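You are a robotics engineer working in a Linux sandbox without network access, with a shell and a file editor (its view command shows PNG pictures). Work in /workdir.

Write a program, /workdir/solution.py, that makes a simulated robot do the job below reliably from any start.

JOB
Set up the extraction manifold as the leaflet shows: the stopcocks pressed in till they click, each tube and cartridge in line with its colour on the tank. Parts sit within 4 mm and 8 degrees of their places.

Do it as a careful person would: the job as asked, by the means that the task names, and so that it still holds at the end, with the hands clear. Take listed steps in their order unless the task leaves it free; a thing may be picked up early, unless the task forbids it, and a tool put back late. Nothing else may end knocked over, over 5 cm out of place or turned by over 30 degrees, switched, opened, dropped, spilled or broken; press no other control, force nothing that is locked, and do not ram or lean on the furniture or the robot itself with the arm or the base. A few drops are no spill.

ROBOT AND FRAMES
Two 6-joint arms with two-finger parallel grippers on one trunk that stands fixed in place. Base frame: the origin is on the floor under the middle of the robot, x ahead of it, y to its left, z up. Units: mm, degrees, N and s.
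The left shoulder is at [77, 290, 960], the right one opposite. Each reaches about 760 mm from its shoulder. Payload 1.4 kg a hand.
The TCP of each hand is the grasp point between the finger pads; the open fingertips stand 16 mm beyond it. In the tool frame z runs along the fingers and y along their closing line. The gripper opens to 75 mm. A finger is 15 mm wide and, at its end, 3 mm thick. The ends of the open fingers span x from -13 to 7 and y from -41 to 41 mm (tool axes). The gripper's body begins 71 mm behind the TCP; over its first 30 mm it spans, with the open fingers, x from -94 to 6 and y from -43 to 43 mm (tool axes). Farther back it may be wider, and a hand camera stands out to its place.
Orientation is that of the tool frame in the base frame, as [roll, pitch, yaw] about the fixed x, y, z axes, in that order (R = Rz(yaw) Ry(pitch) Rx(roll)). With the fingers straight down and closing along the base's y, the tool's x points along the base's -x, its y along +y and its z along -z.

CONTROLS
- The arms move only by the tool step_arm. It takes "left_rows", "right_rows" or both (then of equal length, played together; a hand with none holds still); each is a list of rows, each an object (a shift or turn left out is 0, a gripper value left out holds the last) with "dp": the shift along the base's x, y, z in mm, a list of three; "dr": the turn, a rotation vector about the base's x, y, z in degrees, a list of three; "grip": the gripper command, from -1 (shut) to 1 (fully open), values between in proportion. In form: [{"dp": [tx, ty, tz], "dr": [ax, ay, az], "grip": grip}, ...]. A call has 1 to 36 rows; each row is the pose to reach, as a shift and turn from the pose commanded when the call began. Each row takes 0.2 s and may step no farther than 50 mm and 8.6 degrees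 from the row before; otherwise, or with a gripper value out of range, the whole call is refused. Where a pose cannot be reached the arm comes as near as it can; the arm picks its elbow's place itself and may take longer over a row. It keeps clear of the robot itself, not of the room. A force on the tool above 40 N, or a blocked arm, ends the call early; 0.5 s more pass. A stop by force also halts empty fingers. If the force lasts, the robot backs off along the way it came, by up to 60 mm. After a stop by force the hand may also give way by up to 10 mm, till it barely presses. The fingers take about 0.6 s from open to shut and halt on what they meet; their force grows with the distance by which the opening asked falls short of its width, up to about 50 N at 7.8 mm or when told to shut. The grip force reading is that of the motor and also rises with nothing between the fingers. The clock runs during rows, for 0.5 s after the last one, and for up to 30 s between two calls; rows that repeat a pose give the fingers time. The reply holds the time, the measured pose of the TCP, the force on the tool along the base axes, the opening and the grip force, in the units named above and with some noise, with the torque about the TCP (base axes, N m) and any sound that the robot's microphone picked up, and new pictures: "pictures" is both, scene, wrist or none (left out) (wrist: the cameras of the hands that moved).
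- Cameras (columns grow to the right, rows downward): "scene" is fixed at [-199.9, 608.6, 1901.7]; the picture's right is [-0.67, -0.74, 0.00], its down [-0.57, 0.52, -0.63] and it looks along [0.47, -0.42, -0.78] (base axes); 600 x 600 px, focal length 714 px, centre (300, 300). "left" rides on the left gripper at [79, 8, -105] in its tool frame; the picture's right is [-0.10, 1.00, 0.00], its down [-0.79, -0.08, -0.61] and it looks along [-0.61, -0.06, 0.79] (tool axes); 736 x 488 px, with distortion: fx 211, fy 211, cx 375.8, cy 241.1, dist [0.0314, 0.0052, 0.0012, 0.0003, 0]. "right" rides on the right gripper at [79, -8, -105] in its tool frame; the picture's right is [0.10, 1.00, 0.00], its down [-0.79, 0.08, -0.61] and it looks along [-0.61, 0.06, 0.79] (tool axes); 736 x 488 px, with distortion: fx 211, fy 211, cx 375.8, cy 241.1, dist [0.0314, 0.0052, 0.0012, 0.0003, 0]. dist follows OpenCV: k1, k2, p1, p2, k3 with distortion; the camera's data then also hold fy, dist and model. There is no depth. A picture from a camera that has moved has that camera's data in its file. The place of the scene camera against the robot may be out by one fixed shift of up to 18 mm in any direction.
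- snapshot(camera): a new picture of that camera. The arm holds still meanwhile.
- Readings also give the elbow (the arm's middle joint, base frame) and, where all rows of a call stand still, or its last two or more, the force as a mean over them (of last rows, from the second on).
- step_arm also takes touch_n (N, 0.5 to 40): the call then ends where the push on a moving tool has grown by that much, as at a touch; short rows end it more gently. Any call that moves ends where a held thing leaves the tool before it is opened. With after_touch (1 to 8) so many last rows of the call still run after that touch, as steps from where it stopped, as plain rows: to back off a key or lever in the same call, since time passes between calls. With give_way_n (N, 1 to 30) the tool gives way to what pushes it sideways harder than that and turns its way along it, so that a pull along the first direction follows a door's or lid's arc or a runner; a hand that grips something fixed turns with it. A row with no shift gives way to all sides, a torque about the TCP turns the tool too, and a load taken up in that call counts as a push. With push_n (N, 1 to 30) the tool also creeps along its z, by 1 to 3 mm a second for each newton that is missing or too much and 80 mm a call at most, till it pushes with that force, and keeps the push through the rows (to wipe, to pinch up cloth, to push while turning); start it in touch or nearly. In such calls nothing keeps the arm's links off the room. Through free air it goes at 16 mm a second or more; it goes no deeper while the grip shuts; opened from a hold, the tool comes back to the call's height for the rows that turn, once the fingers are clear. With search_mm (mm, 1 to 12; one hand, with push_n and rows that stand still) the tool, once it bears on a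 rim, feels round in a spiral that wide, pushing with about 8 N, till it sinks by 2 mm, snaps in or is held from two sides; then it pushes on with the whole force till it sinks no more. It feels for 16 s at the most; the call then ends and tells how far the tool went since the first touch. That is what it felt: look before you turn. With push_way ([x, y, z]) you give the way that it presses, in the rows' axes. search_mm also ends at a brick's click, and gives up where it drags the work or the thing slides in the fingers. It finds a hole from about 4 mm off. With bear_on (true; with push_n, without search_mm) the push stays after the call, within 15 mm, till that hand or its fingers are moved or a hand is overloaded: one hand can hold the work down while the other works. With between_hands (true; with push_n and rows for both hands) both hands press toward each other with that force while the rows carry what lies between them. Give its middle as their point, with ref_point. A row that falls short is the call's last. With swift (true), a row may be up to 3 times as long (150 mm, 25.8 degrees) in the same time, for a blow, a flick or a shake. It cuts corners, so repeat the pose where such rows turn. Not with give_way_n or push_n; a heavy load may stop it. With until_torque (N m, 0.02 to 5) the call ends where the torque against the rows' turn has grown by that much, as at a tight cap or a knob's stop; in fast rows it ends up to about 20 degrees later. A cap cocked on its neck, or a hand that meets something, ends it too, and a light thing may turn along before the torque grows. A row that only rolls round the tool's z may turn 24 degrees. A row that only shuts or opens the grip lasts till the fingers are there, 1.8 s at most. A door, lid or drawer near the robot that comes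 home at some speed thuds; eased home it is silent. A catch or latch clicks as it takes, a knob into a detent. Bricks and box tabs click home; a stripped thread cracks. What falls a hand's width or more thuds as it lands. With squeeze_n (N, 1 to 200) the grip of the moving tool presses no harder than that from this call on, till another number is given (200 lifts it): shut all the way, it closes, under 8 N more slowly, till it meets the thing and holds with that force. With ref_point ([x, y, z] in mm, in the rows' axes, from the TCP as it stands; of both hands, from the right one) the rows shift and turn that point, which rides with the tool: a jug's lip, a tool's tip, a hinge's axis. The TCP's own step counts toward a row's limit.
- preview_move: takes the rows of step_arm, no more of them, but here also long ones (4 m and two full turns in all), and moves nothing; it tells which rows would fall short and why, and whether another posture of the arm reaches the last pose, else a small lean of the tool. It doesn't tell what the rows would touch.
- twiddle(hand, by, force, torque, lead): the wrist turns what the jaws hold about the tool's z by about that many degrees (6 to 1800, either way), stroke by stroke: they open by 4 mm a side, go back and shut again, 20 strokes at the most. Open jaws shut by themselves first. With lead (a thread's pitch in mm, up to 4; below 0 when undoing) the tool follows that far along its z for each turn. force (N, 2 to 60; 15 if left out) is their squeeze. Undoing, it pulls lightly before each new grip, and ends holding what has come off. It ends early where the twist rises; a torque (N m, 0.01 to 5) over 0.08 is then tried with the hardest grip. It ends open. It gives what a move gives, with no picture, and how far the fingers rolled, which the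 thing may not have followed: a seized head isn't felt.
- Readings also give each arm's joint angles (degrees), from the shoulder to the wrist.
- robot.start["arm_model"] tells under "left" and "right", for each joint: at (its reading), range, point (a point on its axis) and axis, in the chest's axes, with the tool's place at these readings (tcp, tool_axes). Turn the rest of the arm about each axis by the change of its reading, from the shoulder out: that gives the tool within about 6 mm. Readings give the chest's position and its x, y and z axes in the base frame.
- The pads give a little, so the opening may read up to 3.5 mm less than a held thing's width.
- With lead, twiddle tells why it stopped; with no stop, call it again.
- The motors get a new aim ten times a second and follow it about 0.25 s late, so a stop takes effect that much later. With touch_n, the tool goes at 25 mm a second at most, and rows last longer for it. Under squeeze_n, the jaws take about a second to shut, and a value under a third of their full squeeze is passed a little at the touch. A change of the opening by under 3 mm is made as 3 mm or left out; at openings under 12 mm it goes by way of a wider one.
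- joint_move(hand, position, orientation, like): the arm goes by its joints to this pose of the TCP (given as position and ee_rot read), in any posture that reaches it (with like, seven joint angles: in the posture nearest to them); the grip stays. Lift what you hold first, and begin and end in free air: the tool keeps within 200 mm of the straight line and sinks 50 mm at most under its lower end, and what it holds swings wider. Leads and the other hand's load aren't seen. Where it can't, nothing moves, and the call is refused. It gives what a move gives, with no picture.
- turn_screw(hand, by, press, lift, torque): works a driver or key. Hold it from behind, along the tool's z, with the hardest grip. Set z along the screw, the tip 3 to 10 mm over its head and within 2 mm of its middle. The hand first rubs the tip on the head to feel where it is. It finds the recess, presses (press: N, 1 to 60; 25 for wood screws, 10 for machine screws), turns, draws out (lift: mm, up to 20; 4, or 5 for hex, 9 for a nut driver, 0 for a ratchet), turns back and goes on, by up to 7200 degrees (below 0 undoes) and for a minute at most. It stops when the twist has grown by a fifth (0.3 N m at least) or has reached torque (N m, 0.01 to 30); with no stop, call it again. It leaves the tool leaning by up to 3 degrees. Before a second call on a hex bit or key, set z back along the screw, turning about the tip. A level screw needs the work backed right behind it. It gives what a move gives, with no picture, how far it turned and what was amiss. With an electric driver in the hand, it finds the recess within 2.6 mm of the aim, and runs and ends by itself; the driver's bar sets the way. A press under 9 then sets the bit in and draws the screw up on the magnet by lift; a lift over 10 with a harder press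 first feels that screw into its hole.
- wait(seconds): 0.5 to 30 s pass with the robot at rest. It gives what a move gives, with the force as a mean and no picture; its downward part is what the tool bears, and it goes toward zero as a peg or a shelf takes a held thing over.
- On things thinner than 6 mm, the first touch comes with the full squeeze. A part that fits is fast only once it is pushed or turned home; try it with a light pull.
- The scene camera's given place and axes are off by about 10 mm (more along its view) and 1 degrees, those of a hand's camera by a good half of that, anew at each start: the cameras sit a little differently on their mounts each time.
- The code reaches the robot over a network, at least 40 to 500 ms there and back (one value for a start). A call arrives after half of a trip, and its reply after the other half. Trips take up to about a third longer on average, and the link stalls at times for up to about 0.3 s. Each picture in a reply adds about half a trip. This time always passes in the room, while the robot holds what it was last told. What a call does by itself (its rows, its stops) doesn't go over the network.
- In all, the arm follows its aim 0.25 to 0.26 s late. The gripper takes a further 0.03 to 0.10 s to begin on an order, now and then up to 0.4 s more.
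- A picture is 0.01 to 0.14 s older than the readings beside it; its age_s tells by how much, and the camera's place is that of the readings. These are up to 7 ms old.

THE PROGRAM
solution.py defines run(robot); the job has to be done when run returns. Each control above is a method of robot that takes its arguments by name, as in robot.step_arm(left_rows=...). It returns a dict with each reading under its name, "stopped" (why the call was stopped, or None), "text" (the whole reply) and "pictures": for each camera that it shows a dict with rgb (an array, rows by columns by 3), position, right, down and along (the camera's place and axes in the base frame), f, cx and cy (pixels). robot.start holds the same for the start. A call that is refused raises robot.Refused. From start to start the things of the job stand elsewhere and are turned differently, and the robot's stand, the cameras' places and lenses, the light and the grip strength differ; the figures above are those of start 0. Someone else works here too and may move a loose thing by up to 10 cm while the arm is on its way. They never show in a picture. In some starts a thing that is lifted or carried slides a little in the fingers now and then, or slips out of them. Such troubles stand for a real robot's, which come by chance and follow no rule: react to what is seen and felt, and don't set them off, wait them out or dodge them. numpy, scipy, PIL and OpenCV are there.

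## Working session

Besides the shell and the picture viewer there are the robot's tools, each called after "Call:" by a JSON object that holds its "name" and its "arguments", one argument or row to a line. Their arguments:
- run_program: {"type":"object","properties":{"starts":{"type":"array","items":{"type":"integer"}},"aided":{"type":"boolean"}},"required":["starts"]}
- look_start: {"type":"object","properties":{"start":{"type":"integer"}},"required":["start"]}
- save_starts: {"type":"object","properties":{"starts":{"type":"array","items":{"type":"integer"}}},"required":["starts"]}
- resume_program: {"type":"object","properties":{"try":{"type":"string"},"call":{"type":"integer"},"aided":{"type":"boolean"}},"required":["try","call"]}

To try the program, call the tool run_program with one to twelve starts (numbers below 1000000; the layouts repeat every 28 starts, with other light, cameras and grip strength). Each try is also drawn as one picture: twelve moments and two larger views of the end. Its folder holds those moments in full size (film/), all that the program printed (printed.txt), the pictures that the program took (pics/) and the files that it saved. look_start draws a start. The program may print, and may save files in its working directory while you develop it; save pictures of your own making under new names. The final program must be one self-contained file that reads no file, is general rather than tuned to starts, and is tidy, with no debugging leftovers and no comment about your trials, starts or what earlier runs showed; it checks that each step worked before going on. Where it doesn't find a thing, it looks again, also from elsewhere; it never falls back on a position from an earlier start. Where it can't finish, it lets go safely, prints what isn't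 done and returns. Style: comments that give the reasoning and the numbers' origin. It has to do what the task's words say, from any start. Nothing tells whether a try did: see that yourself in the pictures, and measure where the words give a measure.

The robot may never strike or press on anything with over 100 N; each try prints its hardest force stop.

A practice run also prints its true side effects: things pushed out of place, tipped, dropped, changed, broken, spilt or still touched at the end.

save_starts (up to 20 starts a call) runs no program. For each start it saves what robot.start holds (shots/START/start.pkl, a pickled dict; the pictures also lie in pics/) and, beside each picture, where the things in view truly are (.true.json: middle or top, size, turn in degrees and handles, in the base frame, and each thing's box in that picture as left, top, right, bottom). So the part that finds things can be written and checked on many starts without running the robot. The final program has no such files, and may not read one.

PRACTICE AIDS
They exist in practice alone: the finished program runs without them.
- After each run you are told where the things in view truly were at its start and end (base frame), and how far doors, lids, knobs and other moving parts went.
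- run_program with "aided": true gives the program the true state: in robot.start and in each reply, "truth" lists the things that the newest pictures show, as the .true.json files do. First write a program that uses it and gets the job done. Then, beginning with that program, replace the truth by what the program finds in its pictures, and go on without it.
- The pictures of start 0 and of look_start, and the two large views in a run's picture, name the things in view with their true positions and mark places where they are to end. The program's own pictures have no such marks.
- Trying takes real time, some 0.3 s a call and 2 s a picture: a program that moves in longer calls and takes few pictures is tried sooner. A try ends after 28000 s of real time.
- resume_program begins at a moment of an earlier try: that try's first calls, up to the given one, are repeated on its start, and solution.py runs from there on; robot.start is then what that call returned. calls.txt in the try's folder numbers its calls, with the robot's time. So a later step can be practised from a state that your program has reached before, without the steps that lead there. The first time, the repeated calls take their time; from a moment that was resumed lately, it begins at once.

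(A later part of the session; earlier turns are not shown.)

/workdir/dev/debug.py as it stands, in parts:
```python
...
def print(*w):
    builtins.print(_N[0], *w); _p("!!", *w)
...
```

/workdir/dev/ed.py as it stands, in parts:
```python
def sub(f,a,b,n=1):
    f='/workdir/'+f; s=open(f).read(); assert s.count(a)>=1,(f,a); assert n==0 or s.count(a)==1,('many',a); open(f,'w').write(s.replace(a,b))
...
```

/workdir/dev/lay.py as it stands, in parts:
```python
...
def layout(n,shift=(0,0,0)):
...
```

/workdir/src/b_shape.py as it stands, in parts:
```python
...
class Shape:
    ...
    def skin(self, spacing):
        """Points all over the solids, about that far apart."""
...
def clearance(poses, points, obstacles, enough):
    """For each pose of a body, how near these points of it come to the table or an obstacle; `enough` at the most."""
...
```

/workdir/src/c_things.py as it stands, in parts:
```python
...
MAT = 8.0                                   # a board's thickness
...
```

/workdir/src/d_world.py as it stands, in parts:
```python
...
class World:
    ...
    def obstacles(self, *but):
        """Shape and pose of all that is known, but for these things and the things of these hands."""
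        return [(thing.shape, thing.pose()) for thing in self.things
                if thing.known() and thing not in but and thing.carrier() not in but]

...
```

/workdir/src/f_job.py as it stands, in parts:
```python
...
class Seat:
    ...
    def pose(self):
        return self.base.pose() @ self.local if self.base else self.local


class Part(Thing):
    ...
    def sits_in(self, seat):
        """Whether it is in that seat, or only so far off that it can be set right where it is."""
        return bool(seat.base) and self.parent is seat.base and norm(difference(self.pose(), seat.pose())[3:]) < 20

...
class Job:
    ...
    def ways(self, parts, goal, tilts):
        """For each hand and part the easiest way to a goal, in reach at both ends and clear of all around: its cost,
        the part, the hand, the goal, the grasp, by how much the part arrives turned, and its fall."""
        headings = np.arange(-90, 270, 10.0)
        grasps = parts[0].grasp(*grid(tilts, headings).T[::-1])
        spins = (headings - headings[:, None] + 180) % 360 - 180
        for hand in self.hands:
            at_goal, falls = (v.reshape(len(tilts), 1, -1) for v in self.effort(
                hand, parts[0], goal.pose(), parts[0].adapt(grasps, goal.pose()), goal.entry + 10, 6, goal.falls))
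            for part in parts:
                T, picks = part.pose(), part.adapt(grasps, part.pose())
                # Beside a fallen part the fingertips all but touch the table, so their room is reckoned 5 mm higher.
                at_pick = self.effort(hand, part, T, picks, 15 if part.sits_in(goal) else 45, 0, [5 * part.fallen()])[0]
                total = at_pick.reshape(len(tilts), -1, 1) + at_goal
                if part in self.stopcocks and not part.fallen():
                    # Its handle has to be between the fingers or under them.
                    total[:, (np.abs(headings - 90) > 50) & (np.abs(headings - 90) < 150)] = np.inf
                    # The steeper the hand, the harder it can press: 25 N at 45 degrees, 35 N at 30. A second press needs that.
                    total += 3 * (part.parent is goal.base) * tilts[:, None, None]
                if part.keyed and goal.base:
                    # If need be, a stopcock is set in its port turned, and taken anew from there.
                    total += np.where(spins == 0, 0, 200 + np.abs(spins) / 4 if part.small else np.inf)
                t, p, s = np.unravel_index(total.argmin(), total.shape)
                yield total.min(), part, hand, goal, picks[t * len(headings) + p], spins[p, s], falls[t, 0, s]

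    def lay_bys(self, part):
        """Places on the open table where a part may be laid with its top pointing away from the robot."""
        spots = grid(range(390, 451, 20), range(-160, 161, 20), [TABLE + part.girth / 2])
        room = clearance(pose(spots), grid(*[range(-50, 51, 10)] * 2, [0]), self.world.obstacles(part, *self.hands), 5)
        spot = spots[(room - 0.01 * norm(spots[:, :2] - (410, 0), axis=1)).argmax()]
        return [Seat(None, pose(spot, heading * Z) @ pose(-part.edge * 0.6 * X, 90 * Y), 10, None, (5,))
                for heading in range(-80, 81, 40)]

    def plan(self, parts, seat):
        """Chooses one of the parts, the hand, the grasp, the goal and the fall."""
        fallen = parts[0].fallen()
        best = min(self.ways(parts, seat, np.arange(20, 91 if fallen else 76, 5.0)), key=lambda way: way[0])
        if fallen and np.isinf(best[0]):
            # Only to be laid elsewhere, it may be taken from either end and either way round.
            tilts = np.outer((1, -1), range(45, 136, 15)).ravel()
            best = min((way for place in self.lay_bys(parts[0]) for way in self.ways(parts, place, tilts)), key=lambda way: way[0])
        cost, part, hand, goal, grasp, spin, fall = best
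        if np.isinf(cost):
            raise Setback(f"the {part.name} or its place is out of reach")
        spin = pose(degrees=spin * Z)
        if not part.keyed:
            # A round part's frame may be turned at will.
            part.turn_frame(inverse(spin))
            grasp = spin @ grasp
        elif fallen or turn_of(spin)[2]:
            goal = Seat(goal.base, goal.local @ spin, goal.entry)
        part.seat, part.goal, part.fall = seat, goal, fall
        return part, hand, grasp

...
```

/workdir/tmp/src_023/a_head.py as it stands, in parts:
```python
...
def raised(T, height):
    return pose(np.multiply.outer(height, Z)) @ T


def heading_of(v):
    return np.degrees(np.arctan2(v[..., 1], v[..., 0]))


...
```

```bash
cd /workdir; sed -n 290,540p src/f_job.py
```

```text
        # The hand keeps short of the leaflet behind the tank, above the tank's rim, and to its own side.
        x, y, z = poses[:, :3, 3].T
        free = (x < place[0] + 30) & (z > TABLE + TANK_RIM + 20) & (hand.side * (y - place[1]) > 50)
        free &= hand.slack(poses) > hand.SLACK
        obstacles = standing + busy + [(part.shape, T) for T in stations]
        costs[~free] = np.inf
        costs[free] += 30 - clearance(poses[free], hand.skin(hand.width), obstacles, 30)
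        if free.any():
            hand.travel(poses[costs.argmin()])
        else:
            self.park(hand)

    # ------------------------------------------------------------ handling a part

    def pick(self, hand, part, grasp):
        hand.travel(raised(part.pose() @ grasp, 38), part.girth + 14)
        self.look([hand], part)
        if part.seat.port is not None and part.colour() != self.tank.colour(part.seat.port):
            part.seat = None
            raise Setback(f"seen from near, the {part.name} is {COLOUR_NAMES[part.colour()]}, unlike its label")
        hand.settle(raised(part.pose() @ grasp, 30), 1.5)
        hand.go(raised(part.pose() @ grasp, 1), 6)
        self.look([hand], part)
        hand.settle(part.pose() @ grasp, 0.8)
        hand.grip(0, squeeze_n=part.squeeze)
        # The pads give by about 1 mm, and a cartridge's barrel is 4 mm thinner than its rim.
        if not 0.6 * part.girth < hand.width < part.girth + 2:
            hand.let_go(part)
            part.lose()
            raise Setback(f"the fingers have missed the {part.name}")
        base, T = part.parent, part.pose()
        if base is not part.seat.base or part.small and not part.home.base:
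            part.home = Seat(base, inverse(base.pose()) @ T, part.home.entry) if base else Seat(None, T, 10)
        part.jolt()
        part.pass_to(hand, T)
        hand.held = part
        self.look([hand])

    def carry(self, hand, seat):
        part = hand.held
        hand.load = part.mass
        hand.go(raised(hand.pose(), 45), 6)
        self.look([hand])
        hand.travel(raised(seat.pose(), seat.entry + 15) @ inverse(part.pose()) @ hand.pose())

    def lower(self, hand, T, entry, end, aside=(0, 0)):
        """Lowers the held part to that height over T, steering it as it goes, unless it comes to bear first.

        Till it has entered, it is aimed aside by so many mm."""
        part, lag, height = hand.held, 0, np.inf
        # A joint that sticks makes up for it at the next step; a lag that lasts is a push, of some 3 N at 6 mm.
        while lag < (6 if height < entry + 3 else 10):
            step = difference(T, part.pose())
            height = -step[2]
            if height < end + 0.7:
                break
            if height > entry - 6:
                step[:2] += aside
            # Short steps where it enters and where it lands: each one also takes out some of the miss sideways.
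            stride = min(2.5 if height > entry - 5 else np.clip(height - end - 4, 2.5, 12), height - end + 0.3)
            hand.nudge(part.pose(), np.r_[0.7 * step[:2], -stride, 0.4 * step[3:]])
            lag = max(0, 0.85 * lag + part.pose()[2, 3] - T[2, 3] - height + stride)
        if lag > 3:
            hand.send([np.r_[(lag - 2) * Z, 0, 0, 0]] * 3)
            part.slacken(3)

    def gauge(self, hand, seat):
        """Where the held part is against a seat that it may just have touched."""
        if seat.base:
            seat.base.jolt()
        self.look([hand, hand.other])
        return difference(hand.held.pose(), seat.pose())

    def insert(self, hand, seat, fall, height):
        """Lines the held part up at that height over a seat and lowers it. Returns whether it has gone in.

        Where it lands on the rim, it goes up and aims anew."""
        part = hand.held
        for attempt in range(6):
            for _ in range(5):
                self.look([hand, hand.other])
                step = difference(raised(seat.pose(), height), part.pose())
                if norm(step[:2]) < 1.5 and abs(step[2]) < 3 and norm(step[3:]) < 1.5:
                    break
                hand.nudge(part.pose(), step)
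            # Later attempts feel round in a spiral, in case the pictures mislead the same way each time. It widens to
            # 2 mm for a tip and to 6 mm for the rack or the lid, half as much again as what takes them forgives.
            aside = apply(pose(degrees=137 * attempt * Z), max(attempt - 1, 0) * (0.5 if part.small else 1.5) * X)
            self.lower(hand, seat.pose(), seat.entry, fall + 3, aside[:2])
            miss = self.gauge(hand, seat)
            # A tip has but 0.35 mm of play. The funnel round its hole guides it in once the push outdoes the joints' friction.
            if 5.5 <= miss[2] < seat.entry + 2 < 12 and norm(miss[:2]) < 3.2:
                hand.press(10)
                part.slacken(3)
                miss = self.gauge(hand, seat)
            # A tip that is as low as that, and over the hole, is in it. Beside the hole it would be 4 mm off or more.
            if miss[2] < fall + 5.5 and norm(miss[:2]) < 3.2 and norm(miss[3:]) < 6:
                self.lower(hand, seat.pose(), seat.entry, fall + 0.8)
                return True
            height = seat.entry + 8
            hand.go(raised(hand.pose(), height - miss[2]), 5)
        return False

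    def release(self, hand, seat):
        part = hand.held
        hand.held, hand.load = None, 0
        part.put(seat.base, seat.local, [2 * part.play, 2 * part.play, 1, 0.5, 0.5, 1 if part.clicked else part.twist])
        part.jolt()
        hand.let_go(part)

    def set_down(self, hand, seat):
        """Lowers the held part as it is to a seat's level, or till it bears, and lets go."""
        T = hand.held.pose()
        self.lower(hand, raised(T, seat.pose()[2, 3] - T[2, 3]), 0, 0.8)
        self.release(hand, seat)

    def put_back(self, hand):
        """Takes the held part back to where it was. Should that fail, it is set down on whatever is under it."""
        part, home = hand.held, hand.held.home
        try:
            self.park(hand.other)
            self.carry(hand, home)
            if part.small:
                self.watch(hand.other, part, inverse(part.pose()) @ hand.pose(), home)
            self.insert(hand, home, 0, home.entry + 8)
        finally:
            if hand.held:
                self.set_down(hand, home)

    # ------------------------------------------------------------ the steps

    def candidates(self, parts, seat):
        """The part that is meant for a seat, or else the free ones that are most like the port's label."""
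        free = [part for part in parts if not part.seat]
        if free and seat.port is not None:
            colour = self.tank.colour(seat.port)
            likest = max(free, key=lambda part: unit(part.votes[0])[colour])
            free = [part for part in free if part.colour() == colour] or [likest]
        return [part for part in parts if part.seat is seat] or free

    def misfit(self, part):
        """How a part misses its seat, if it does. The limits leave a fifth of the job's own for the pictures' errors."""
        if not part.found or not part.seat or part.parent is not part.seat.base:
            return "is not in its place"
        miss = difference(part.pose(), part.seat.pose())
        if norm(miss[:3]) > 3.2 or norm(miss[3:]) > 6.4:
            return f"sits {norm(miss[:3]):.1f} mm and {norm(miss[3:]):.1f} degrees off"

    def flaw(self, part):
        return self.misfit(part) or ("has not clicked" if part in self.stopcocks and not part.clicked else None)

    def set_in(self, parts, seat):
        """One try at a step, from whatever state the last one has left."""
        self.find_lost()
        parts = self.candidates(parts, seat)
        part, hand = parts[0], parts[0].carrier()
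        # What has clicked in can be neither shifted nor turned.
        if not self.flaw(part) or part.clicked and not hand:
            return
        if hand:
            grasp = inverse(part.pose()) @ hand.pose()
        else:
            part, hand, grasp = self.plan(parts, seat)
        goal, inside = part.goal, part.sits_in(part.goal)
        # The idle hand comes to watch as soon as the busy one is out of its way, and not while their arms might cross.
        crossing = not inside and (hand.side * part.pose()[1, 3] < -100 or part.small and part.parent not in self.boards)
        if inside:
            self.watch(hand.other, part, grasp, goal)
        elif crossing:
            self.park(hand.other)
        if not hand.held:
            self.pick(hand, part, grasp)
        if not goal.base:
            self.carry(hand, goal)
            self.set_down(hand, goal)
            part.lose()
            raise Setback(f"the {part.name} had to be laid elsewhere first")
        if crossing:
            self.carry(hand, goal)
            self.watch(hand.other, part, grasp, goal)
        elif not inside:
            self.watch(hand.other, part, grasp, goal)
            self.carry(hand, goal)
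        # What only sits askew need not come out of its hole to be set right.
        if not part.clicked and not self.insert(hand, goal, part.fall, part.fall + 4 if inside else goal.entry + 8):
            self.put_back(hand)
            raise Setback(f"the {part.name} does not go in")
        if part in self.stopcocks and goal is seat and not part.clicked:
            hand.press(36)
        self.release(hand, goal)
        self.look([hand, hand.other], part)
        if self.flaw(part):
            raise Setback(f"the {part.name} {self.flaw(part)}")

    def inspect(self):
        """Looks once more at all that stands on the tank."""
        self.park(self.right)
        self.find(self.left, [self.lid] + self.stopcocks + self.cartridges, self.tank.pose()[:2, 3] - 40 * X[:2])

    def persist(self, action, *arguments):
        for tries_left in reversed(range(10)):
            try:
                return action(*arguments)
            except Setback as setback:
                print("Setback:", setback)
                if not tries_left:
                    raise

    def assemble(self):
        """The leaflet's steps. Each row is filled from its far end, so that the hand does not reach over what stands."""
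        self.persist(self.survey)
        # Next to the tank's end walls the fingers have no room at full depth; there a tube slides the last bit.
        lower = [([self.rack], Seat(self.tank, pose(TANK_FLOOR * Z), TANK_RIM - TANK_FLOOR, None, (0, 3)))]
        lower += [(self.tubes, Seat(self.rack, pose((x, 0, RACK_FLOOR)), RACK_TOP - RACK_FLOOR, port, (0, 6, 12, 20, 30)))
                  for port, x in enumerate(PORTS)][::-1]
        upper = [([self.lid], Seat(self.tank, pose(LID_SEAT * Z), LID_UNDERSIDE))]
        upper += [(self.stopcocks, Seat(self.lid, pose((x, 0, PORT_TOP - COCK_TIP)), COCK_TIP)) for x in PORTS]
        # Work on a base may shift it, so the rack is checked again under its tubes, and all on top at the end.
        for step in lower + lower + upper:
            self.persist(self.set_in, *step)
        for port, stopcock in enumerate(sorted(self.stopcocks, key=lambda part: part.seat.local[0, 3])):
            upper.append((self.cartridges, Seat(stopcock, pose((COCK_TOP - CARTRIDGE_TIP) * Z), CARTRIDGE_TIP, port)))
            self.persist(self.set_in, *upper[-1])
        self.persist(self.inspect)
        for step in upper:
            self.persist(self.set_in, *step)

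    def finish(self, hand):
        if hand.held:
            self.put_back(hand)
        self.park(hand)

    def report(self):
        for parts in ([self.rack], self.tubes, [self.lid], self.stopcocks, self.cartridges):
            flaws = [flaw for flaw in map(self.flaw, parts) if flaw]
            for flaw in dict.fromkeys(flaws):
                print(f"Not done: {parts[0].name} {flaw} ({flaws.count(flaw)} of {len(parts)})")


def run(robot):
    job = Job(robot)
    for action in (job.assemble, lambda: job.persist(job.finish, job.right), lambda: job.persist(job.finish, job.left)):
        try:
            action()
        except (Setback, robot.Refused) as trouble:
            print("Given up:", trouble)
    job.report()
```

```bash
cd /workdir; cat mk.sh; cat dev/t38.py; cat dev/debug.py; cat dev/resume.py; cat dev/sm.sh; cat dev/ex10.py
```

```text
#!/bin/sh
cd /workdir; cat src/*.py > solution.py; for f in "$@"; do cat dev/$f.py >> solution.py; done; python -m py_compile solution.py && wc -l solution.py
"""offline recovery plans: t38.py kind layout x y  (yaws swept)"""
from lay import *
def trial(kind,n,x,y,yaw,side,port):
    job,cols=layout(n); job.rack.put(job.tank,pose(TANK_FLOOR*Z),[.1]*6)
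    if kind!='t':
        job.lid.put(job.tank,pose(LID_SEAT*Z),[.1]*6)
        for p,px in zip(job.tubes,PORTS): p.put(job.rack,pose((px,0,RACK_FLOOR)),[.1]*6)
    S=[Seat(job.lid,pose((px,0,PORT_TOP-COCK_TIP)),COCK_TIP) for px in PORTS]
    for k in range(port if kind=='s' else 6*(kind=='c')): job.stopcocks[k].put(job.lid,S[k].local,[.1]*6)
    if kind=='s': part,seat=job.stopcocks[port],S[port]
    if kind=='c':
        C=[Seat(s,pose((COCK_TOP-CARTRIDGE_TIP)*Z),CARTRIDGE_TIP,k) for k,s in enumerate(job.stopcocks)]
        for k in range(port): job.cartridges[k].put(C[k].base,C[k].local,[.1]*6)
        part,seat=job.cartridges[port],C[port]
    if kind=='t':
        C=[Seat(job.rack,pose((px,0,RACK_FLOOR)),RACK_TOP-RACK_FLOOR,k,(0,6,12,20,30)) for k,px in enumerate(PORTS)]
        for k in range(port+1,6): job.tubes[k].put(C[k].base,C[k].local,[.1]*6)
        part,seat=job.tubes[port],C[port]
    part.put(None,pose((x,y,TABLE+part.girth/2),yaw*Z)@pose(-part.edge*.6*X,90*Y)@pose(degrees=(90+side*70)*Z),[.1]*6)
    out=[]
    for _ in range(5):
        try: p,h,g=job.plan([part],seat)
        except Setback as e: out.append('FAIL'); break
        a=h.solve(np.array([part.pose()@g,part.goal.pose()@g]))[0]
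        out.append('%s%d/%d'%(h.name[0].upper(),*ht(g))+(' lay%d'%heading_of(part.goal.local[:3,2]) if not part.goal.base else '' if part.goal is seat else ' turn%d'%turn_of(part.goal.local)[2])+(' f%d'%part.fall if part.fall else '')+' q%d,%d,%d>%d,%d,%d'%(*a[0,3:],*a[1,3:]))
        part.put(part.goal.base,part.goal.local,[.1]*6)
        if part.goal is seat: break
    print(kind,n,(x,y),'yaw',yaw,'side',side,'port',port,':',' | '.join(out),flush=True)
if __name__=='__main__':
    kind=sys.argv[1]; n,x,y=map(int,sys.argv[2:5]); t=time.time()
    for k,yaw in enumerate(range(0,360,45)): trial(kind,n,x,y,yaw,(1,-1)[k%2],k%6)
    print('%.0fs'%(time.time()-t))


# ======== development hooks
import pickle, time, os, traceback, builtins
np.set_printoptions(precision=1, suppress=True, linewidth=200)
_LOG = open("log.txt", "w"); _N = [0]; _T0 = time.time()
def _p(*w):
    builtins.print(_N[0], *[np.round(x, 1) if isinstance(x, (float, np.floating)) else x for x in w], file=_LOG, flush=True)
def print(*w):
    builtins.print(_N[0], *w); _p("!!", *w)
class _Robot:
    def __init__(s, r): s.r = r; s.start = r.start; s.Refused = r.Refused; s.truth = None; s.calls = []
    def __getattr__(s, n):
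        def call(**k):
            rep = getattr(s.r, n)(**k); _N[0] += 1
            if rep.get("truth"): s.truth = rep["truth"]
            extra = {a: b for a, b in rep.items() if not a.startswith(("left_", "right_", "chest", "left joints", "right joints", "stops so", "stopped in")) and a not in ("text", "pictures", "truth", "time_s", "taken") and b}
            if "pictures" not in k or extra:
                h = "left" if "left_rows" in k else "right"; rows = k.get(h + "_rows", [{"dp": [0], "dr": [0]}])
                _p("   ", n[:4], h[0], len(rows), np.array(rows[-1]["dp"]), np.array(rows[-1]["dr"]), {a: b for a, b in k.items() if "rows" not in a} or "", "->", rep[h + "_position"], "F", rep[h + "_force"], "w", rep[h + "_width"], rep[h + "_finger_force"], ("EXTRA", extra) if extra else "")
            s.calls.append((n, k, {a: b for a, b in rep.items() if a != "pictures"}))
            return rep
        return call
def _draw(W, arm, pic, k=2):
    im = cv2.resize((pic.rgb * 0.9).clip(0, 255).astype(np.uint8), None, fx=k, fy=k, interpolation=cv2.INTER_CUBIC)
    for p in W.outlines(arm.camera()[0], pic, [t for t in W.things if t.known()])[2]:
        cv2.circle(im, tuple(int(round(a)) for a in (p + .5) * k - .5), 1, (255, 0, 255), -1)
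    return im[::-1, ::-1, ::-1]
_PLAIN = (int, float, bool, str, np.ndarray, np.floating, np.integer, np.bool_, tuple, type(None))
def _state(W):
    ix = lambda p: None if p is None else W.things.index(p) if isinstance(p, Thing) else p.name
    return dict(mean=W.belief.mean.copy(), cov=W.belief.cov[np.triu_indices(len(W.belief.cov))],
                things=[(ix(t.parent), {k: (v.copy() if isinstance(v, np.ndarray) else v) for k, v in vars(t).items() if k in ("local", "found", "votes", "lying", "clicked", "fall")}) for t in W.things],
                seats=[{k: (ix(getattr(t, k).base), getattr(t, k).local, getattr(t, k).entry) for k in ("home", "seat", "goal") if getattr(t, k, None)} for t in W.things],
                where=[[(ix(p), l, s) for p, l, s in t.whereabouts] for t in W.things],
                arms={t.parent.name: {k: getattr(t.parent, k, None) for k in ("reading", "angles", "width", "load", "greys", "lens", "calibrated", "force")} for t in W.things if t.name == "fingers"})
_picture = Hand.picture
def _picture2(self):
    pic = _picture(self)
    if DEBUG_STATE: st = _state(self.world); st["arm"] = self.name; pickle.dump(st, open("s%04d.pkl" % _N[0], "wb"))
    self._before = self.pose(); self._pic = pic; self._n = _N[0]
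    return pic
Hand.picture = _picture2
_look = Hand.look
def _look2(self, *a, **k):
    held = self.other.held or self.held
    h0 = held and inverse(held.parent.pose()) @ held.pose()
    raw = {}; absorb = self.world.absorb
    self.world.absorb = lambda *a, **k: (raw.update(absorb(*a, **k)), dict(raw))[1]
    try: shares = _look(self, *a, **k); pic = self._pic
    finally: del self.world.absorb
    by = {}
    for t, v in raw.items(): by.setdefault(t.name[:5] + ("B" if "board" in t.name else "") + ("*" if t is held else ""), []).append(v)
    _p("  look", self.name[0], "jump", difference(self.pose(), self._before)[:3], " ".join("%s %.2f" % (n, np.median(v)) for n, v in by.items()))
    if DEBUG_PICS: cv2.imwrite("v%04d.jpg" % _N[0], _draw(self.world, self, pic), [cv2.IMWRITE_JPEG_QUALITY, 75])
    return shares
Hand.look = _look2
def _wrap(cls, name, tell):
    f = getattr(cls, name)
    def g(self, *a, **k):
        r = f(self, *a, **k); _p("*", name, *tell(self, r, *a)); return r
    setattr(cls, name, g)
def _ht(T): return int(round(heading_of(T[:3, 2]))), int(round(np.degrees(np.arccos(-T[2, 2]))))
def _room(job, r, part, seat):
    ob = job.world.obstacles(part, *job.hands); sk = r[0].skin(part.girth + 6)
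    return clearance(np.array([part.pose() @ r[1], raised(seat.pose() @ r[1], part.fall)]), sk, ob, 8)
_follow = World.follow
def _follow2(self, part, arms):
    g = pose(part.height * Z); T0 = inverse(part.parent.pose()) @ part.pose() @ g; n = []; fit = self.fit
    self.fit = lambda *a: (n.append(fit(*a)), n[-1])[1]
    try: _follow(self, part, arms)
    finally: del self.fit
    d = difference(inverse(part.parent.pose()) @ part.pose() @ g, T0)
    _p("  JUMP held" if norm(d[:3]) > 2 or norm(d[3:]) > 2.5 else "  follow", part.name, [tuple(int(v) for v in t.get(part, (0, 0))) for _, t in n[:len(arms)]], d)
    if DEBUG_PICS:
        for arm in arms: cv2.imwrite("v%04d.jpg" % arm._n, _draw(self, arm, arm.last), [cv2.IMWRITE_JPEG_QUALITY, 75])
World.follow = _follow2
_wrap(World, "search", lambda s, r, arm, pic, t, *a: (arm.name[0], t.name, r, t.pose()[:3, 3], heading_of(t.pose()[:3, 0])))
_wrap(Job, "plan", lambda s, r, parts, seat: (r[0].name, s.world.things.index(r[0]), r[1].name, _ht(r[2]), "seat" if r[0].goal is seat else ("turned", int(turn_of(inverse(seat.local) @ r[0].goal.local)[2])) if r[0].goal.base else ("lay", r[0].goal.local[:3, 3], int(heading_of(r[0].goal.local[:3, 2]))), "fall", r[0].fall, "room", _room(s, r[1:], r[0], r[0].goal), "slack", r[1].slack(np.array([r[0].pose() @ r[2], raised(r[0].goal.pose() @ r[2], seat.entry + 10)]))))
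_wrap(Hunt, "best", lambda s, r: (len(s.views), r is not None and (r[:3, 3], r[:3, 2].round(2).tolist(), r[:3, 1].round(2).tolist())))
_wrap(Job, "watch", lambda s, r, hand, *a: (hand.name, hand.pose()[:3, 3], _ht(hand.pose())))
_wrap(Job, "pick", lambda s, r, hand, part, grasp: (part.name, hand.width, difference(part.pose() @ grasp, hand.pose())))
_wrap(Job, "lower", lambda s, r, hand, T, entry, end, *a: (hand.held.name, float(end), difference(hand.held.pose(), T), hand.force))
_wrap(Hand, "press", lambda s, r, most: (s.held.clicked if most > 20 else "feel", max(c[2][s.name + "_force"][2] for c in s.robot.calls[-4:]), s.force))
def _off(s, part): return difference(part.pose(), part.seat.pose()) if part.seat and part.parent is part.seat.base else ""
_wrap(Job, "release", lambda s, r, hand, seat: ("lid", _off(s, s.lid), "rack", _off(s, s.rack), "real %.0f cpu %.0f" % (time.time() - _T0, time.process_time())))
_wrap(Job, "report", lambda s, r: ["\n     %s %s %s" % (p.name, p.pose()[:3, 3], _off(s, p)) for p in s.world.things if isinstance(p, Part)])
DEBUG_PICS = DEBUG_STATE = True
_run = run
def run(robot):
    r = _Robot(robot)
    try: _run(r)
    except Exception: _p(traceback.format_exc()); builtins.print(traceback.format_exc()[-400:])
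    finally:
        pickle.dump(({k: v for k, v in robot.start.items()}, r.calls), open("calls.pkl", "wb")); builtins.print("real %.0f" % (time.time() - _T0))


def _restore(job, st):
    W = job.world; n = len(st["mean"]); C = np.zeros((n, n)); C[np.triu_indices(n)] = st["cov"]
    W.belief.mean, W.belief.cov = st["mean"].copy(), C + C.T - np.diag(np.diag(C))
    hands = {h.name: h for h in job.hands}
    for t, row in zip(W.things, st["things"]):
        p, d = row if len(row) == 2 else (row[0], dict(local=row[1], found=row[2], votes=row[3]))
        t.parent = None if p is None else hands[p] if isinstance(p, str) else W.things[p]
        vars(t).update(d)
        if isinstance(t, Part) and isinstance(p, str): hands[p].held = t
    th = lambda i: None if i is None else W.things[i]
    for t, seats, where in zip(W.things, st.get("seats", []), st.get("where", [])):
        t.whereabouts = [(th(p), l, s) for p, l, s in where]
        if "home" in seats: t.home = Seat(th(seats["home"][0]), *seats["home"][1:])
        if "seat" in seats: t.seat = t.goal = Seat(th(seats["seat"][0]), *seats["seat"][1:])
    for name, d in st["arms"].items():
        hands[name].calibrated = True
        for k, v in d.items():
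            if v is not None: setattr(hands[name], k, v)
        hands[name].fingers.shape = finger_shape(hands[name].width)
def _resumed(robot, tries):
    """tries: list of (first folder, state file); picks the one whose reading fits."""
    best = None
    for first, state in tries:
        st = pickle.load(open("/workdir/runs/" + state, "rb"))
        if "left_position" not in robot.start: best = (0, first, st); break
        d = sum(norm(st["arms"][h]["reading"][:3, 3] - robot.start[h + "_position"]) for h in ("left", "right"))
        if best is None or d < best[0]: best = (d, first, st)
    _p("resumed", best[:2])
    robot.start = pickle.load(open("/workdir/runs/" + best[1] + "/calls.pkl", "rb"))[0]
    job = Job(robot); _restore(job, best[2]); return job
#!/bin/sh
# summary of runs
for d in "$@"; do f=/workdir/runs/$d/log.txt; echo "== $d calls $(tail -25 $f | grep -o '^[0-9]*' | tail -1) jumps $(grep -c 'JUMP . scene' $f)/$(grep JUMP $f | grep -vc scene) lowers $(grep -c '\* lower .* [0-9]*[3-9]\.0 ' $f) $(grep '\* release' $f | tail -1 | sed 's/.*release//')"; grep '!!\|Traceback\|Error' $f | cut -c1-150; grep EXTRA $f | grep -v "snap\|click" | sed 's/ step.*EXTRA//' | cut -c1-170| head -8; done


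def _run(robot):
    job = Job(robot); job.survey()
    rng = np.random.default_rng(int(abs(job.tank.pose()[1, 3]) * 1000))
    for part, hand in ((job.stopcocks[0], job.right), (job.cartridges[rng.integers(6)], job.right), (job.tubes[rng.integers(6)], job.left)):
        try:
            part.seat = Seat(job.lid, np.eye(4), 10); job.park(hand.other)
            job.pick(hand, part, part.grasp(90 - 20 * hand.side, 45), np.eye(4))
            hand.go(raised(hand.pose(), 45), 6); job.look([hand])
            hand.go(raised(hand.pose(), 100))
            way = (job.tank.pose() - part.pose())[:3, 3] * (1, 1, 0)
            hand.go(pose(way * rng.uniform(0, 1) * max(0.05, 1 - 150 / norm(way))) @ hand.pose())
            spot = part.pose()[:2, 3]; hand.held = None; hand.grip(40); robot.wait(seconds=3); part.lose()
            _p("* dropped", part.name, job.world.things.index(part), spot)
            for x, y, z, heading, tilt in VIEWS[:4] + [(-60, 0, 150, 0, 10), (-20, -80, 150, -20, 20)]:
                view = hand_pose((spot[0] + x, spot[1] + hand.side * y, TABLE + z), hand.side * heading, tilt)[None]
                if hand.slack(view)[0] > hand.SLACK and clearance(view, hand.skin(OPEN), job.world.obstacles(hand), 25)[0] >= 25:
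                    hand.travel(view[0], OPEN); hand.look()
        except Setback as s: print("Setback", s)
```

```bash
cd /workdir/dev; cat ed.py; cat > /tmp/e.py <<'E'
from ed import *
sub('src/f_job.py','''                    # The steeper the hand, the harder it can press: 25 N at 45 degrees, 35 N at 30. A second press needs that.
                    total += 3 * (part.parent is goal.base) * tilts[:, None, None]
                if part.keyed and goal.base:
                    # If need be, a stopcock is set in its port turned, and taken anew from there.
                    total += np.where(spins == 0, 0, 200 + np.abs(spins) / 4 if part.small else np.inf)
''','''                    # The steeper the hand, the harder it can press: 25 N at 45 degrees, 35 N at 30. A second press needs that.
                    total += 3 * part.sits_in(goal) * tilts[:, None, None]
                if part.keyed and goal.base:
                    # If need be, a stopcock is set in its port turned, as little as may be, and taken anew from there.
                    total += np.where(spins == 0, 0, 300 + np.abs(spins) if part.small else np.inf)
''')
sub('src/f_job.py','''            best = min((way for place in self.lay_bys(parts[0]) for way in self.ways(parts, place, tilts)), key=lambda way: way[0])
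''','''            for place in self.lay_bys(parts[0]):
                if np.isinf(best[0]):
                    best = min(self.ways(parts, place, tilts), key=lambda way: way[0])
''')
sub('src/f_job.py','''        """Places on the open table where a part may be laid with its top pointing away from the robot."""''','''        """Places on the open table to lay a part. The more its top points away from the robot, the easier it is stood up."""''')
sub('src/f_job.py','for heading in range(-80, 81, 40)]','for heading in (0, 30, -30, 60, -60, 100, -100)]')
E
python /tmp/e.py 2>&1 || (cp /tmp/e.py e_.py; python e_.py; rm e_.py); cd ..; ./mk.sh; cd dev; export OMP_NUM_THREADS=1 OPENBLAS_NUM_THREADS=1; (python t38.py s 3 430 -120 > /tmp/a.txt & python t38.py s 7 480 -260 > /tmp/b.txt; wait); cat /tmp/a.txt /tmp/b.txt
```

```text
def sub(f,a,b,n=1):
    f='/workdir/'+f; s=open(f).read(); assert s.count(a)>=1,(f,a); assert n==0 or s.count(a)==1,('many',a); open(f,'w').write(s.replace(a,b))
def cut(f,a,b,new):
    """replace from the start of a up to (not including) b"""
    f='/workdir/'+f; s=open(f).read(); i=s.index(a); j=len(s) if b is None else s.index(b,i+1); open(f,'w').write(s[:i]+new+s[j:])
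Traceback (most recent call last):
  File "/tmp/e.py", line 1, in <module>
    from ed import *
ModuleNotFoundError: No module named 'ed'
1697 solution.py
s 3 (430, -120) yaw 0 side 1 port 0 : FAIL
s 3 (430, -120) yaw 45 side -1 port 1 : FAIL
s 3 (430, -120) yaw 90 side 1 port 2 : R-170/70 turn-40 q52,111,-45>-21,71,-7 | L110/35 q31,87,-2>43,112,35
s 3 (430, -120) yaw 135 side -1 port 3 : R-10/70 turn80 q48,110,-92>29,155,51 | R90/55 q19,51,-33>19,128,32
s 3 (430, -120) yaw 180 side 1 port 4 : FAIL
s 3 (430, -120) yaw 225 side -1 port 5 : FAIL
s 3 (430, -120) yaw 270 side 1 port 0 : FAIL
s 3 (430, -120) yaw 315 side -1 port 1 : FAIL
21s
s 7 (480, -260) yaw 0 side 1 port 0 : FAIL
s 7 (480, -260) yaw 45 side -1 port 1 : FAIL
s 7 (480, -260) yaw 90 side 1 port 2 : FAIL
s 7 (480, -260) yaw 135 side -1 port 3 : FAIL
s 7 (480, -260) yaw 180 side 1 port 4 : FAIL
s 7 (480, -260) yaw 225 side -1 port 5 : FAIL
s 7 (480, -260) yaw 270 side 1 port 0 : FAIL
s 7 (480, -260) yaw 315 side -1 port 1 : FAIL
21s
```

```bash
cd /workdir/dev; cat lay.py; export OMP_NUM_THREADS=1 OPENBLAS_NUM_THREADS=1; python - <<'E'
from lay import *
for n in (3,7,0,12,20):
    job,c=layout(n)
    print(n,[(t.name,t.pose()[:2,3].round(),int(heading_of(t.pose()[:3,0]))) for t in (job.tank,job.tube_board,job.cartridge_board,job.rack,job.lid)])
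E
```

```text
from offl import *
from offl import _Fake
def truth(n):
    seen={}
    for cam in ('scene','left','right'):
        for t in json.load(open('/workdir/shots/%d/pics/000_%s.true.json'%(n,cam)))['things']: seen[(t['name'],tuple(t['centre']))]=t
    return list(seen.values())
def layout(n,shift=(0,0,0)):
    start=pickle.load(open('/workdir/shots/%d/start.pkl'%n,'rb')); job=Job(_Fake(start)); T=truth(n)
    by=lambda name:[t for t in T if name in t['name']]
    def put(th,xy,z,yaw,off=(0,0)):
        th.put(None,pose(shift)@pose((xy[0],xy[1],z),yaw*Z)@pose((*off,0)),[.1]*6); th.found=True
    t=by('tank')[0]; put(job.tank,t['centre'],TABLE,t['yaw'],(-11,12.5))
    t=by('rack')[0]; put(job.rack,t['centre'],TABLE+MAT,t['yaw'])
    t=by('lid')[0]; put(job.lid,t['centre'],TABLE+MAT,t['yaw'])
    cols={}
    for name,board,parts in (('tube',job.tube_board,job.tubes),('cartridge',job.cartridge_board,job.cartridges)):
        ts=by(name)
        if len(ts)!=6: print('only',len(ts),name,n)
        c=np.array([t['centre'] for t in ts]); put(board,(c.max(0)+c.min(0))/2,TABLE,ts[0]['yaw'])
        cols[name]=[int(np.argmin([norm(p.pose()[:2,3]-np.array(t['centre'][:2])) for p in parts])) for t in ts]
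    return job,cols
if __name__=='__main__':
    for n in range(28):
        job,cols=layout(n); print(n,*[(t.pose()[:2,3].round().astype(int).tolist(),int(round(heading_of(t.pose()[:3,0])))) for t in (job.tank,job.rack,job.lid,job.tube_board,job.cartridge_board)],cols)
3 [('tank', array([549.,  60.]), -96), ('tube board', array([534., 367.]), -89), ('cartridge board', array([ 440., -245.]), -91), ('rack', array([ 550., -246.]), -91), ('lid', array([409., 365.]), -89)]
7 [('tank', array([552.,  61.]), -84), ('tube board', array([530., 364.]), -89), ('cartridge board', array([ 452., -282.]), -91), ('rack', array([ 562., -284.]), -91), ('lid', array([404., 364.]), -89)]
0 [('tank', array([544.,  51.]), -81), ('tube board', array([552., 364.]), -95), ('cartridge board', array([ 460., -268.]), -84), ('rack', array([ 570., -256.]), -84), ('lid', array([428., 374.]), -95)]
12 [('tank', array([560.,  75.]), -89), ('tube board', array([534., 371.]), -89), ('cartridge board', array([ 432., -266.]), -92), ('rack', array([ 542., -272.]), -92), ('lid', array([410., 370.]), -89)]
20 [('tank', array([567.,  54.]), -114), ('tube board', array([540., 368.]), -86), ('cartridge board', array([ 440., -269.]), -97), ('rack', array([ 548., -282.]), -97), ('lid', array([416., 359.]), -86)]
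```

View /workdir/start0/pics/000_scene.png

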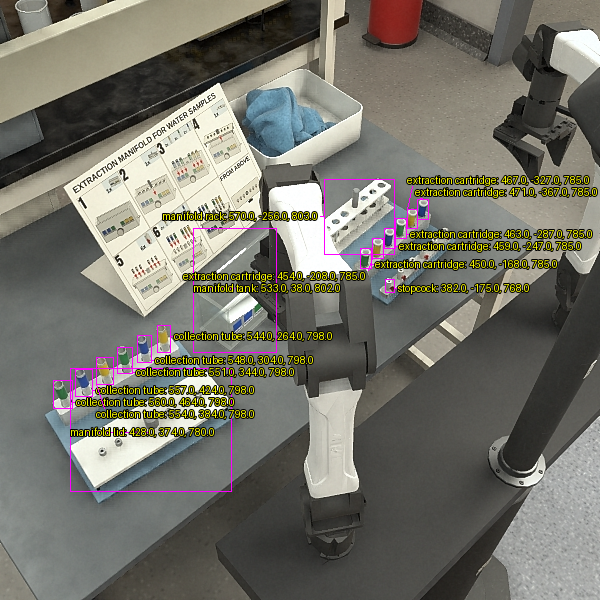

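```bash
cd /workdir/dev; export OMP_NUM_THREADS=1 OPENBLAS_NUM_THREADS=1; python - <<'E'
from ed import *
sub('dev/t38.py','''    out=[]
''','''    ob=job.world.obstacles(part,*job.hands); sk=part.shape.skin(4)
    if clearance(part.pose()[None],np.outer(np.linspace(0,sk[:,2].max(),8),Z),ob,8)[0]<part.girth/2-.5: part.local=raised(part.local,MAT)
    room=clearance(part.pose()[None],np.outer(np.linspace(0,sk[:,2].max(),8),Z),ob,8)[0]
    if room<part.girth/2-.5: print('in collision',round(room,1)); return
    out=[]
''')
E
(python t38.py s 3 430 -60 > /tmp/a.txt & python t38.py s 7 540 -260 > /tmp/b.txt; wait); cat /tmp/a.txt /tmp/b.txt; (python t38.py s 20 460 20 > /tmp/a.txt & python t38.py s 12 380 -100 > /tmp/b.txt; wait); cat /tmp/a.txt /tmp/b.txt
```

```text
s 3 (430, -60) yaw 0 side 1 port 0 : R-160/135 lay0 f5 q-15,116,30>-6,121,38 | R-160/120 lay0 f5 q15,110,39>15,110,39 | R-160/120 lay0 f5 q15,110,39>15,110,39 | R-160/120 lay0 f5 q15,110,39>15,110,39 | R-160/120 lay0 f5 q15,110,39>15,110,39
s 3 (430, -60) yaw 45 side -1 port 1 : R-20/135 lay0 f5 q-25,79,-10>-6,121,38 | R-20/120 lay0 f5 q15,110,39>15,110,39 | R-20/120 lay0 f5 q15,110,39>15,110,39 | R-20/120 lay0 f5 q15,110,39>15,110,39 | R-20/120 lay0 f5 q15,110,39>15,110,39
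s 3 (430, -60) yaw 90 side 1 port 2 : R-170/80 turn-40 q50,104,-44>-42,69,-3 | L110/35 q31,87,-2>43,112,35
s 3 (430, -60) yaw 135 side -1 port 3 : R-20/75 turn89 q41,105,-88>16,159,44 | R80/60 q9,48,-30>23,139,41
s 3 (430, -60) yaw 180 side 1 port 4 : L-160/75 lay59 f5 q45,100,45>46,75,-82 | R-170/90 turn-9 q58,99,-14>-58,20,0 | R130/35 q37,94,6>37,88,-2
s 3 (430, -60) yaw 225 side -1 port 5 : L-10/65 turn40 q52,116,-74>-8,53,-19 | R110/40 q29,71,-22>25,101,13
s 3 (430, -60) yaw 270 side 1 port 0 : L-160/120 lay0 f5 q28,67,-44>15,110,39 | R-160/120 lay0 f5 q15,110,39>15,110,39 | R-160/120 lay0 f5 q15,110,39>15,110,39 | R-160/120 lay0 f5 q15,110,39>15,110,39 | R-160/120 lay0 f5 q15,110,39>15,110,39
s 3 (430, -60) yaw 315 side -1 port 1 : L-20/135 lay0 f5 q-15,89,0>-6,121,38 | R-20/120 lay0 f5 q15,110,39>15,110,39 | R-20/120 lay0 f5 q15,110,39>15,110,39 | R-20/120 lay0 f5 q15,110,39>15,110,39 | R-20/120 lay0 f5 q15,110,39>15,110,39
42s
s 7 (540, -260) yaw 0 side 1 port 0 : R-160/105 lay0 f5 q39,91,4>37,99,38 | L-160/105 lay0 f5 q37,99,38>37,99,38 | L-160/105 lay0 f5 q37,99,38>37,99,38 | L-160/105 lay0 f5 q37,99,38>37,99,38 | L-160/105 lay0 f5 q37,99,38>37,99,38
s 7 (540, -260) yaw 45 side -1 port 1 : R-20/105 lay0 f5 q42,80,-38>37,99,38 | L-20/105 lay0 f5 q37,99,38>37,99,38 | L-20/105 lay0 f5 q37,99,38>37,99,38 | L-20/105 lay0 f5 q37,99,38>37,99,38 | L-20/105 lay0 f5 q37,99,38>37,99,38
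s 7 (540, -260) yaw 90 side 1 port 2 : R-170/60 turn-20 q56,121,-64>30,42,-38 | L90/35 q31,95,8>38,108,27
s 7 (540, -260) yaw 135 side -1 port 3 : R-30/90 lay-29 f5 q43,82,45>30,86,-107 | L-40/105 lay0 f5 q33,92,9>36,99,38 | L-40/105 lay0 f5 q36,99,38>36,99,38 | L-40/105 lay0 f5 q36,99,38>36,99,38 | L-40/105 lay0 f5 q36,99,38>36,99,38
s 7 (540, -260) yaw 180 side 1 port 4 : R-160/90 lay-29 f5 q61,90,4>30,86,-107 | L-170/105 lay0 f5 q33,92,9>37,99,38 | L-170/105 lay0 f5 q37,99,38>37,99,38 | L-170/105 lay0 f5 q37,99,38>37,99,38 | L-170/105 lay0 f5 q37,99,38>37,99,38
s 7 (540, -260) yaw 225 side -1 port 5 : R-10/90 lay-29 f5 q46,98,-36>30,86,-107 | L-20/105 lay0 f5 q33,92,9>37,99,38 | L-20/105 lay0 f5 q37,99,38>37,99,38 | L-20/105 lay0 f5 q37,99,38>37,99,38 | L-20/105 lay0 f5 q37,99,38>37,99,38
s 7 (540, -260) yaw 270 side 1 port 0 : R-160/85 turn-59 q54,84,85>-47,72,-1 | L100/30 q42,75,-26>44,107,32
s 7 (540, -260) yaw 315 side -1 port 1 : R-10/90 turn80 q50,82,42>-40,160,0 | L40/40 q50,125,57>25,72,-22
45s
s 20 (460, 20) yaw 0 side 1 port 0 : L-170/135 lay0 f5 q-17,110,34>-6,121,38 | R-170/135 lay0 f5 q-6,121,38>-6,121,38 | R-170/135 lay0 f5 q-6,121,38>-6,121,38 | R-170/135 lay0 f5 q-6,121,38>-6,121,38 | R-170/135 lay0 f5 q-6,121,38>-6,121,38
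s 20 (460, 20) yaw 45 side -1 port 1 : R-30/135 lay0 f5 q-18,94,-9>-6,121,38 | R-30/135 lay0 f5 q-6,121,38>-6,121,38 | R-30/135 lay0 f5 q-6,121,38>-6,121,38 | R-30/135 lay0 f5 q-6,121,38>-6,121,38 | R-30/135 lay0 f5 q-6,121,38>-6,121,38
s 20 (460, 20) yaw 90 side 1 port 2 : R-170/105 lay29 f5 q34,85,-48>37,103,11 | R-160/135 lay0 f5 q-23,99,9>-6,121,38 | R-160/135 lay0 f5 q-6,121,38>-6,121,38 | R-160/135 lay0 f5 q-6,121,38>-6,121,38 | R-160/135 lay0 f5 q-6,121,38>-6,121,38
s 20 (460, 20) yaw 135 side -1 port 3 : R-20/75 turn109 q62,105,-84>8,157,39 | R90/70 q8,30,-37>19,152,44
s 20 (460, 20) yaw 180 side 1 port 4 : L-160/45 lay59 f5 q-9,119,34>49,44,-95 | R-170/90 turn0 q58,99,-14>-62,29,0 | R140/30 q49,93,5>49,93,5
s 20 (460, 20) yaw 225 side -1 port 5 : L-20/55 turn40 q56,124,-79>50,39,-58 | R120/35 q34,79,-15>37,105,22
s 20 (460, 20) yaw 270 side 1 port 0 : L-150/135 lay0 f5 q-2,55,-55>-6,121,38 | R-150/135 lay0 f5 q-6,121,38>-6,121,38 | R-150/135 lay0 f5 q-6,121,38>-6,121,38 | R-150/135 lay0 f5 q-6,121,38>-6,121,38 | R-150/135 lay0 f5 q-6,121,38>-6,121,38
s 20 (460, 20) yaw 315 side -1 port 1 : L-10/135 lay0 f5 q-22,91,-12>-6,121,38 | R-10/135 lay0 f5 q-6,121,38>-6,121,38 | R-10/135 lay0 f5 q-6,121,38>-6,121,38 | R-10/135 lay0 f5 q-6,121,38>-6,121,38 | R-10/135 lay0 f5 q-6,121,38>-6,121,38
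45s
s 12 (380, -100) yaw 0 side 1 port 0 : R-160/85 turn-59 q50,87,26>-43,80,0 | L110/30 q43,76,-24>47,108,34
s 12 (380, -100) yaw 45 side -1 port 1 : L-20/75 turn20 q62,74,84>71,14,-90 | L70/35 q33,101,16>30,88,-1
s 12 (380, -100) yaw 90 side 1 port 2 : R-170/70 turn-40 q50,110,-39>-16,64,-9 | L110/40 q21,90,0>38,118,39
s 12 (380, -100) yaw 135 side -1 port 3 : R-20/80 turn80 q32,100,-88>20,166,44 | R80/60 q7,52,-25>18,134,34
s 12 (380, -100) yaw 180 side 1 port 4 : R-160/90 lay-29 f5 q37,89,30>30,86,-107 | L-170/105 lay0 f5 q33,92,9>37,99,38 | R-170/105 lay0 f5 q37,99,38>37,99,38 | R-170/105 lay0 f5 q37,99,38>37,99,38 | R-170/105 lay0 f5 q37,99,38>37,99,38
s 12 (380, -100) yaw 225 side -1 port 5 : L-10/75 turn40 q52,107,-70>-31,54,-10 | R100/45 q22,72,-17>21,106,16
s 12 (380, -100) yaw 270 side 1 port 0 : R-150/75 turn-70 q4,78,107>-24,81,-2 | L110/35 q39,68,-34>39,111,33
s 12 (380, -100) yaw 315 side -1 port 1 : L-20/120 lay0 f5 q13,93,5>15,110,39 | R-20/105 lay0 f5 q37,99,38>37,99,38 | R-20/105 lay0 f5 q37,99,38>37,99,38 | R-20/105 lay0 f5 q37,99,38>37,99,38 | R-20/105 lay0 f5 q37,99,38>37,99,38
33s
```

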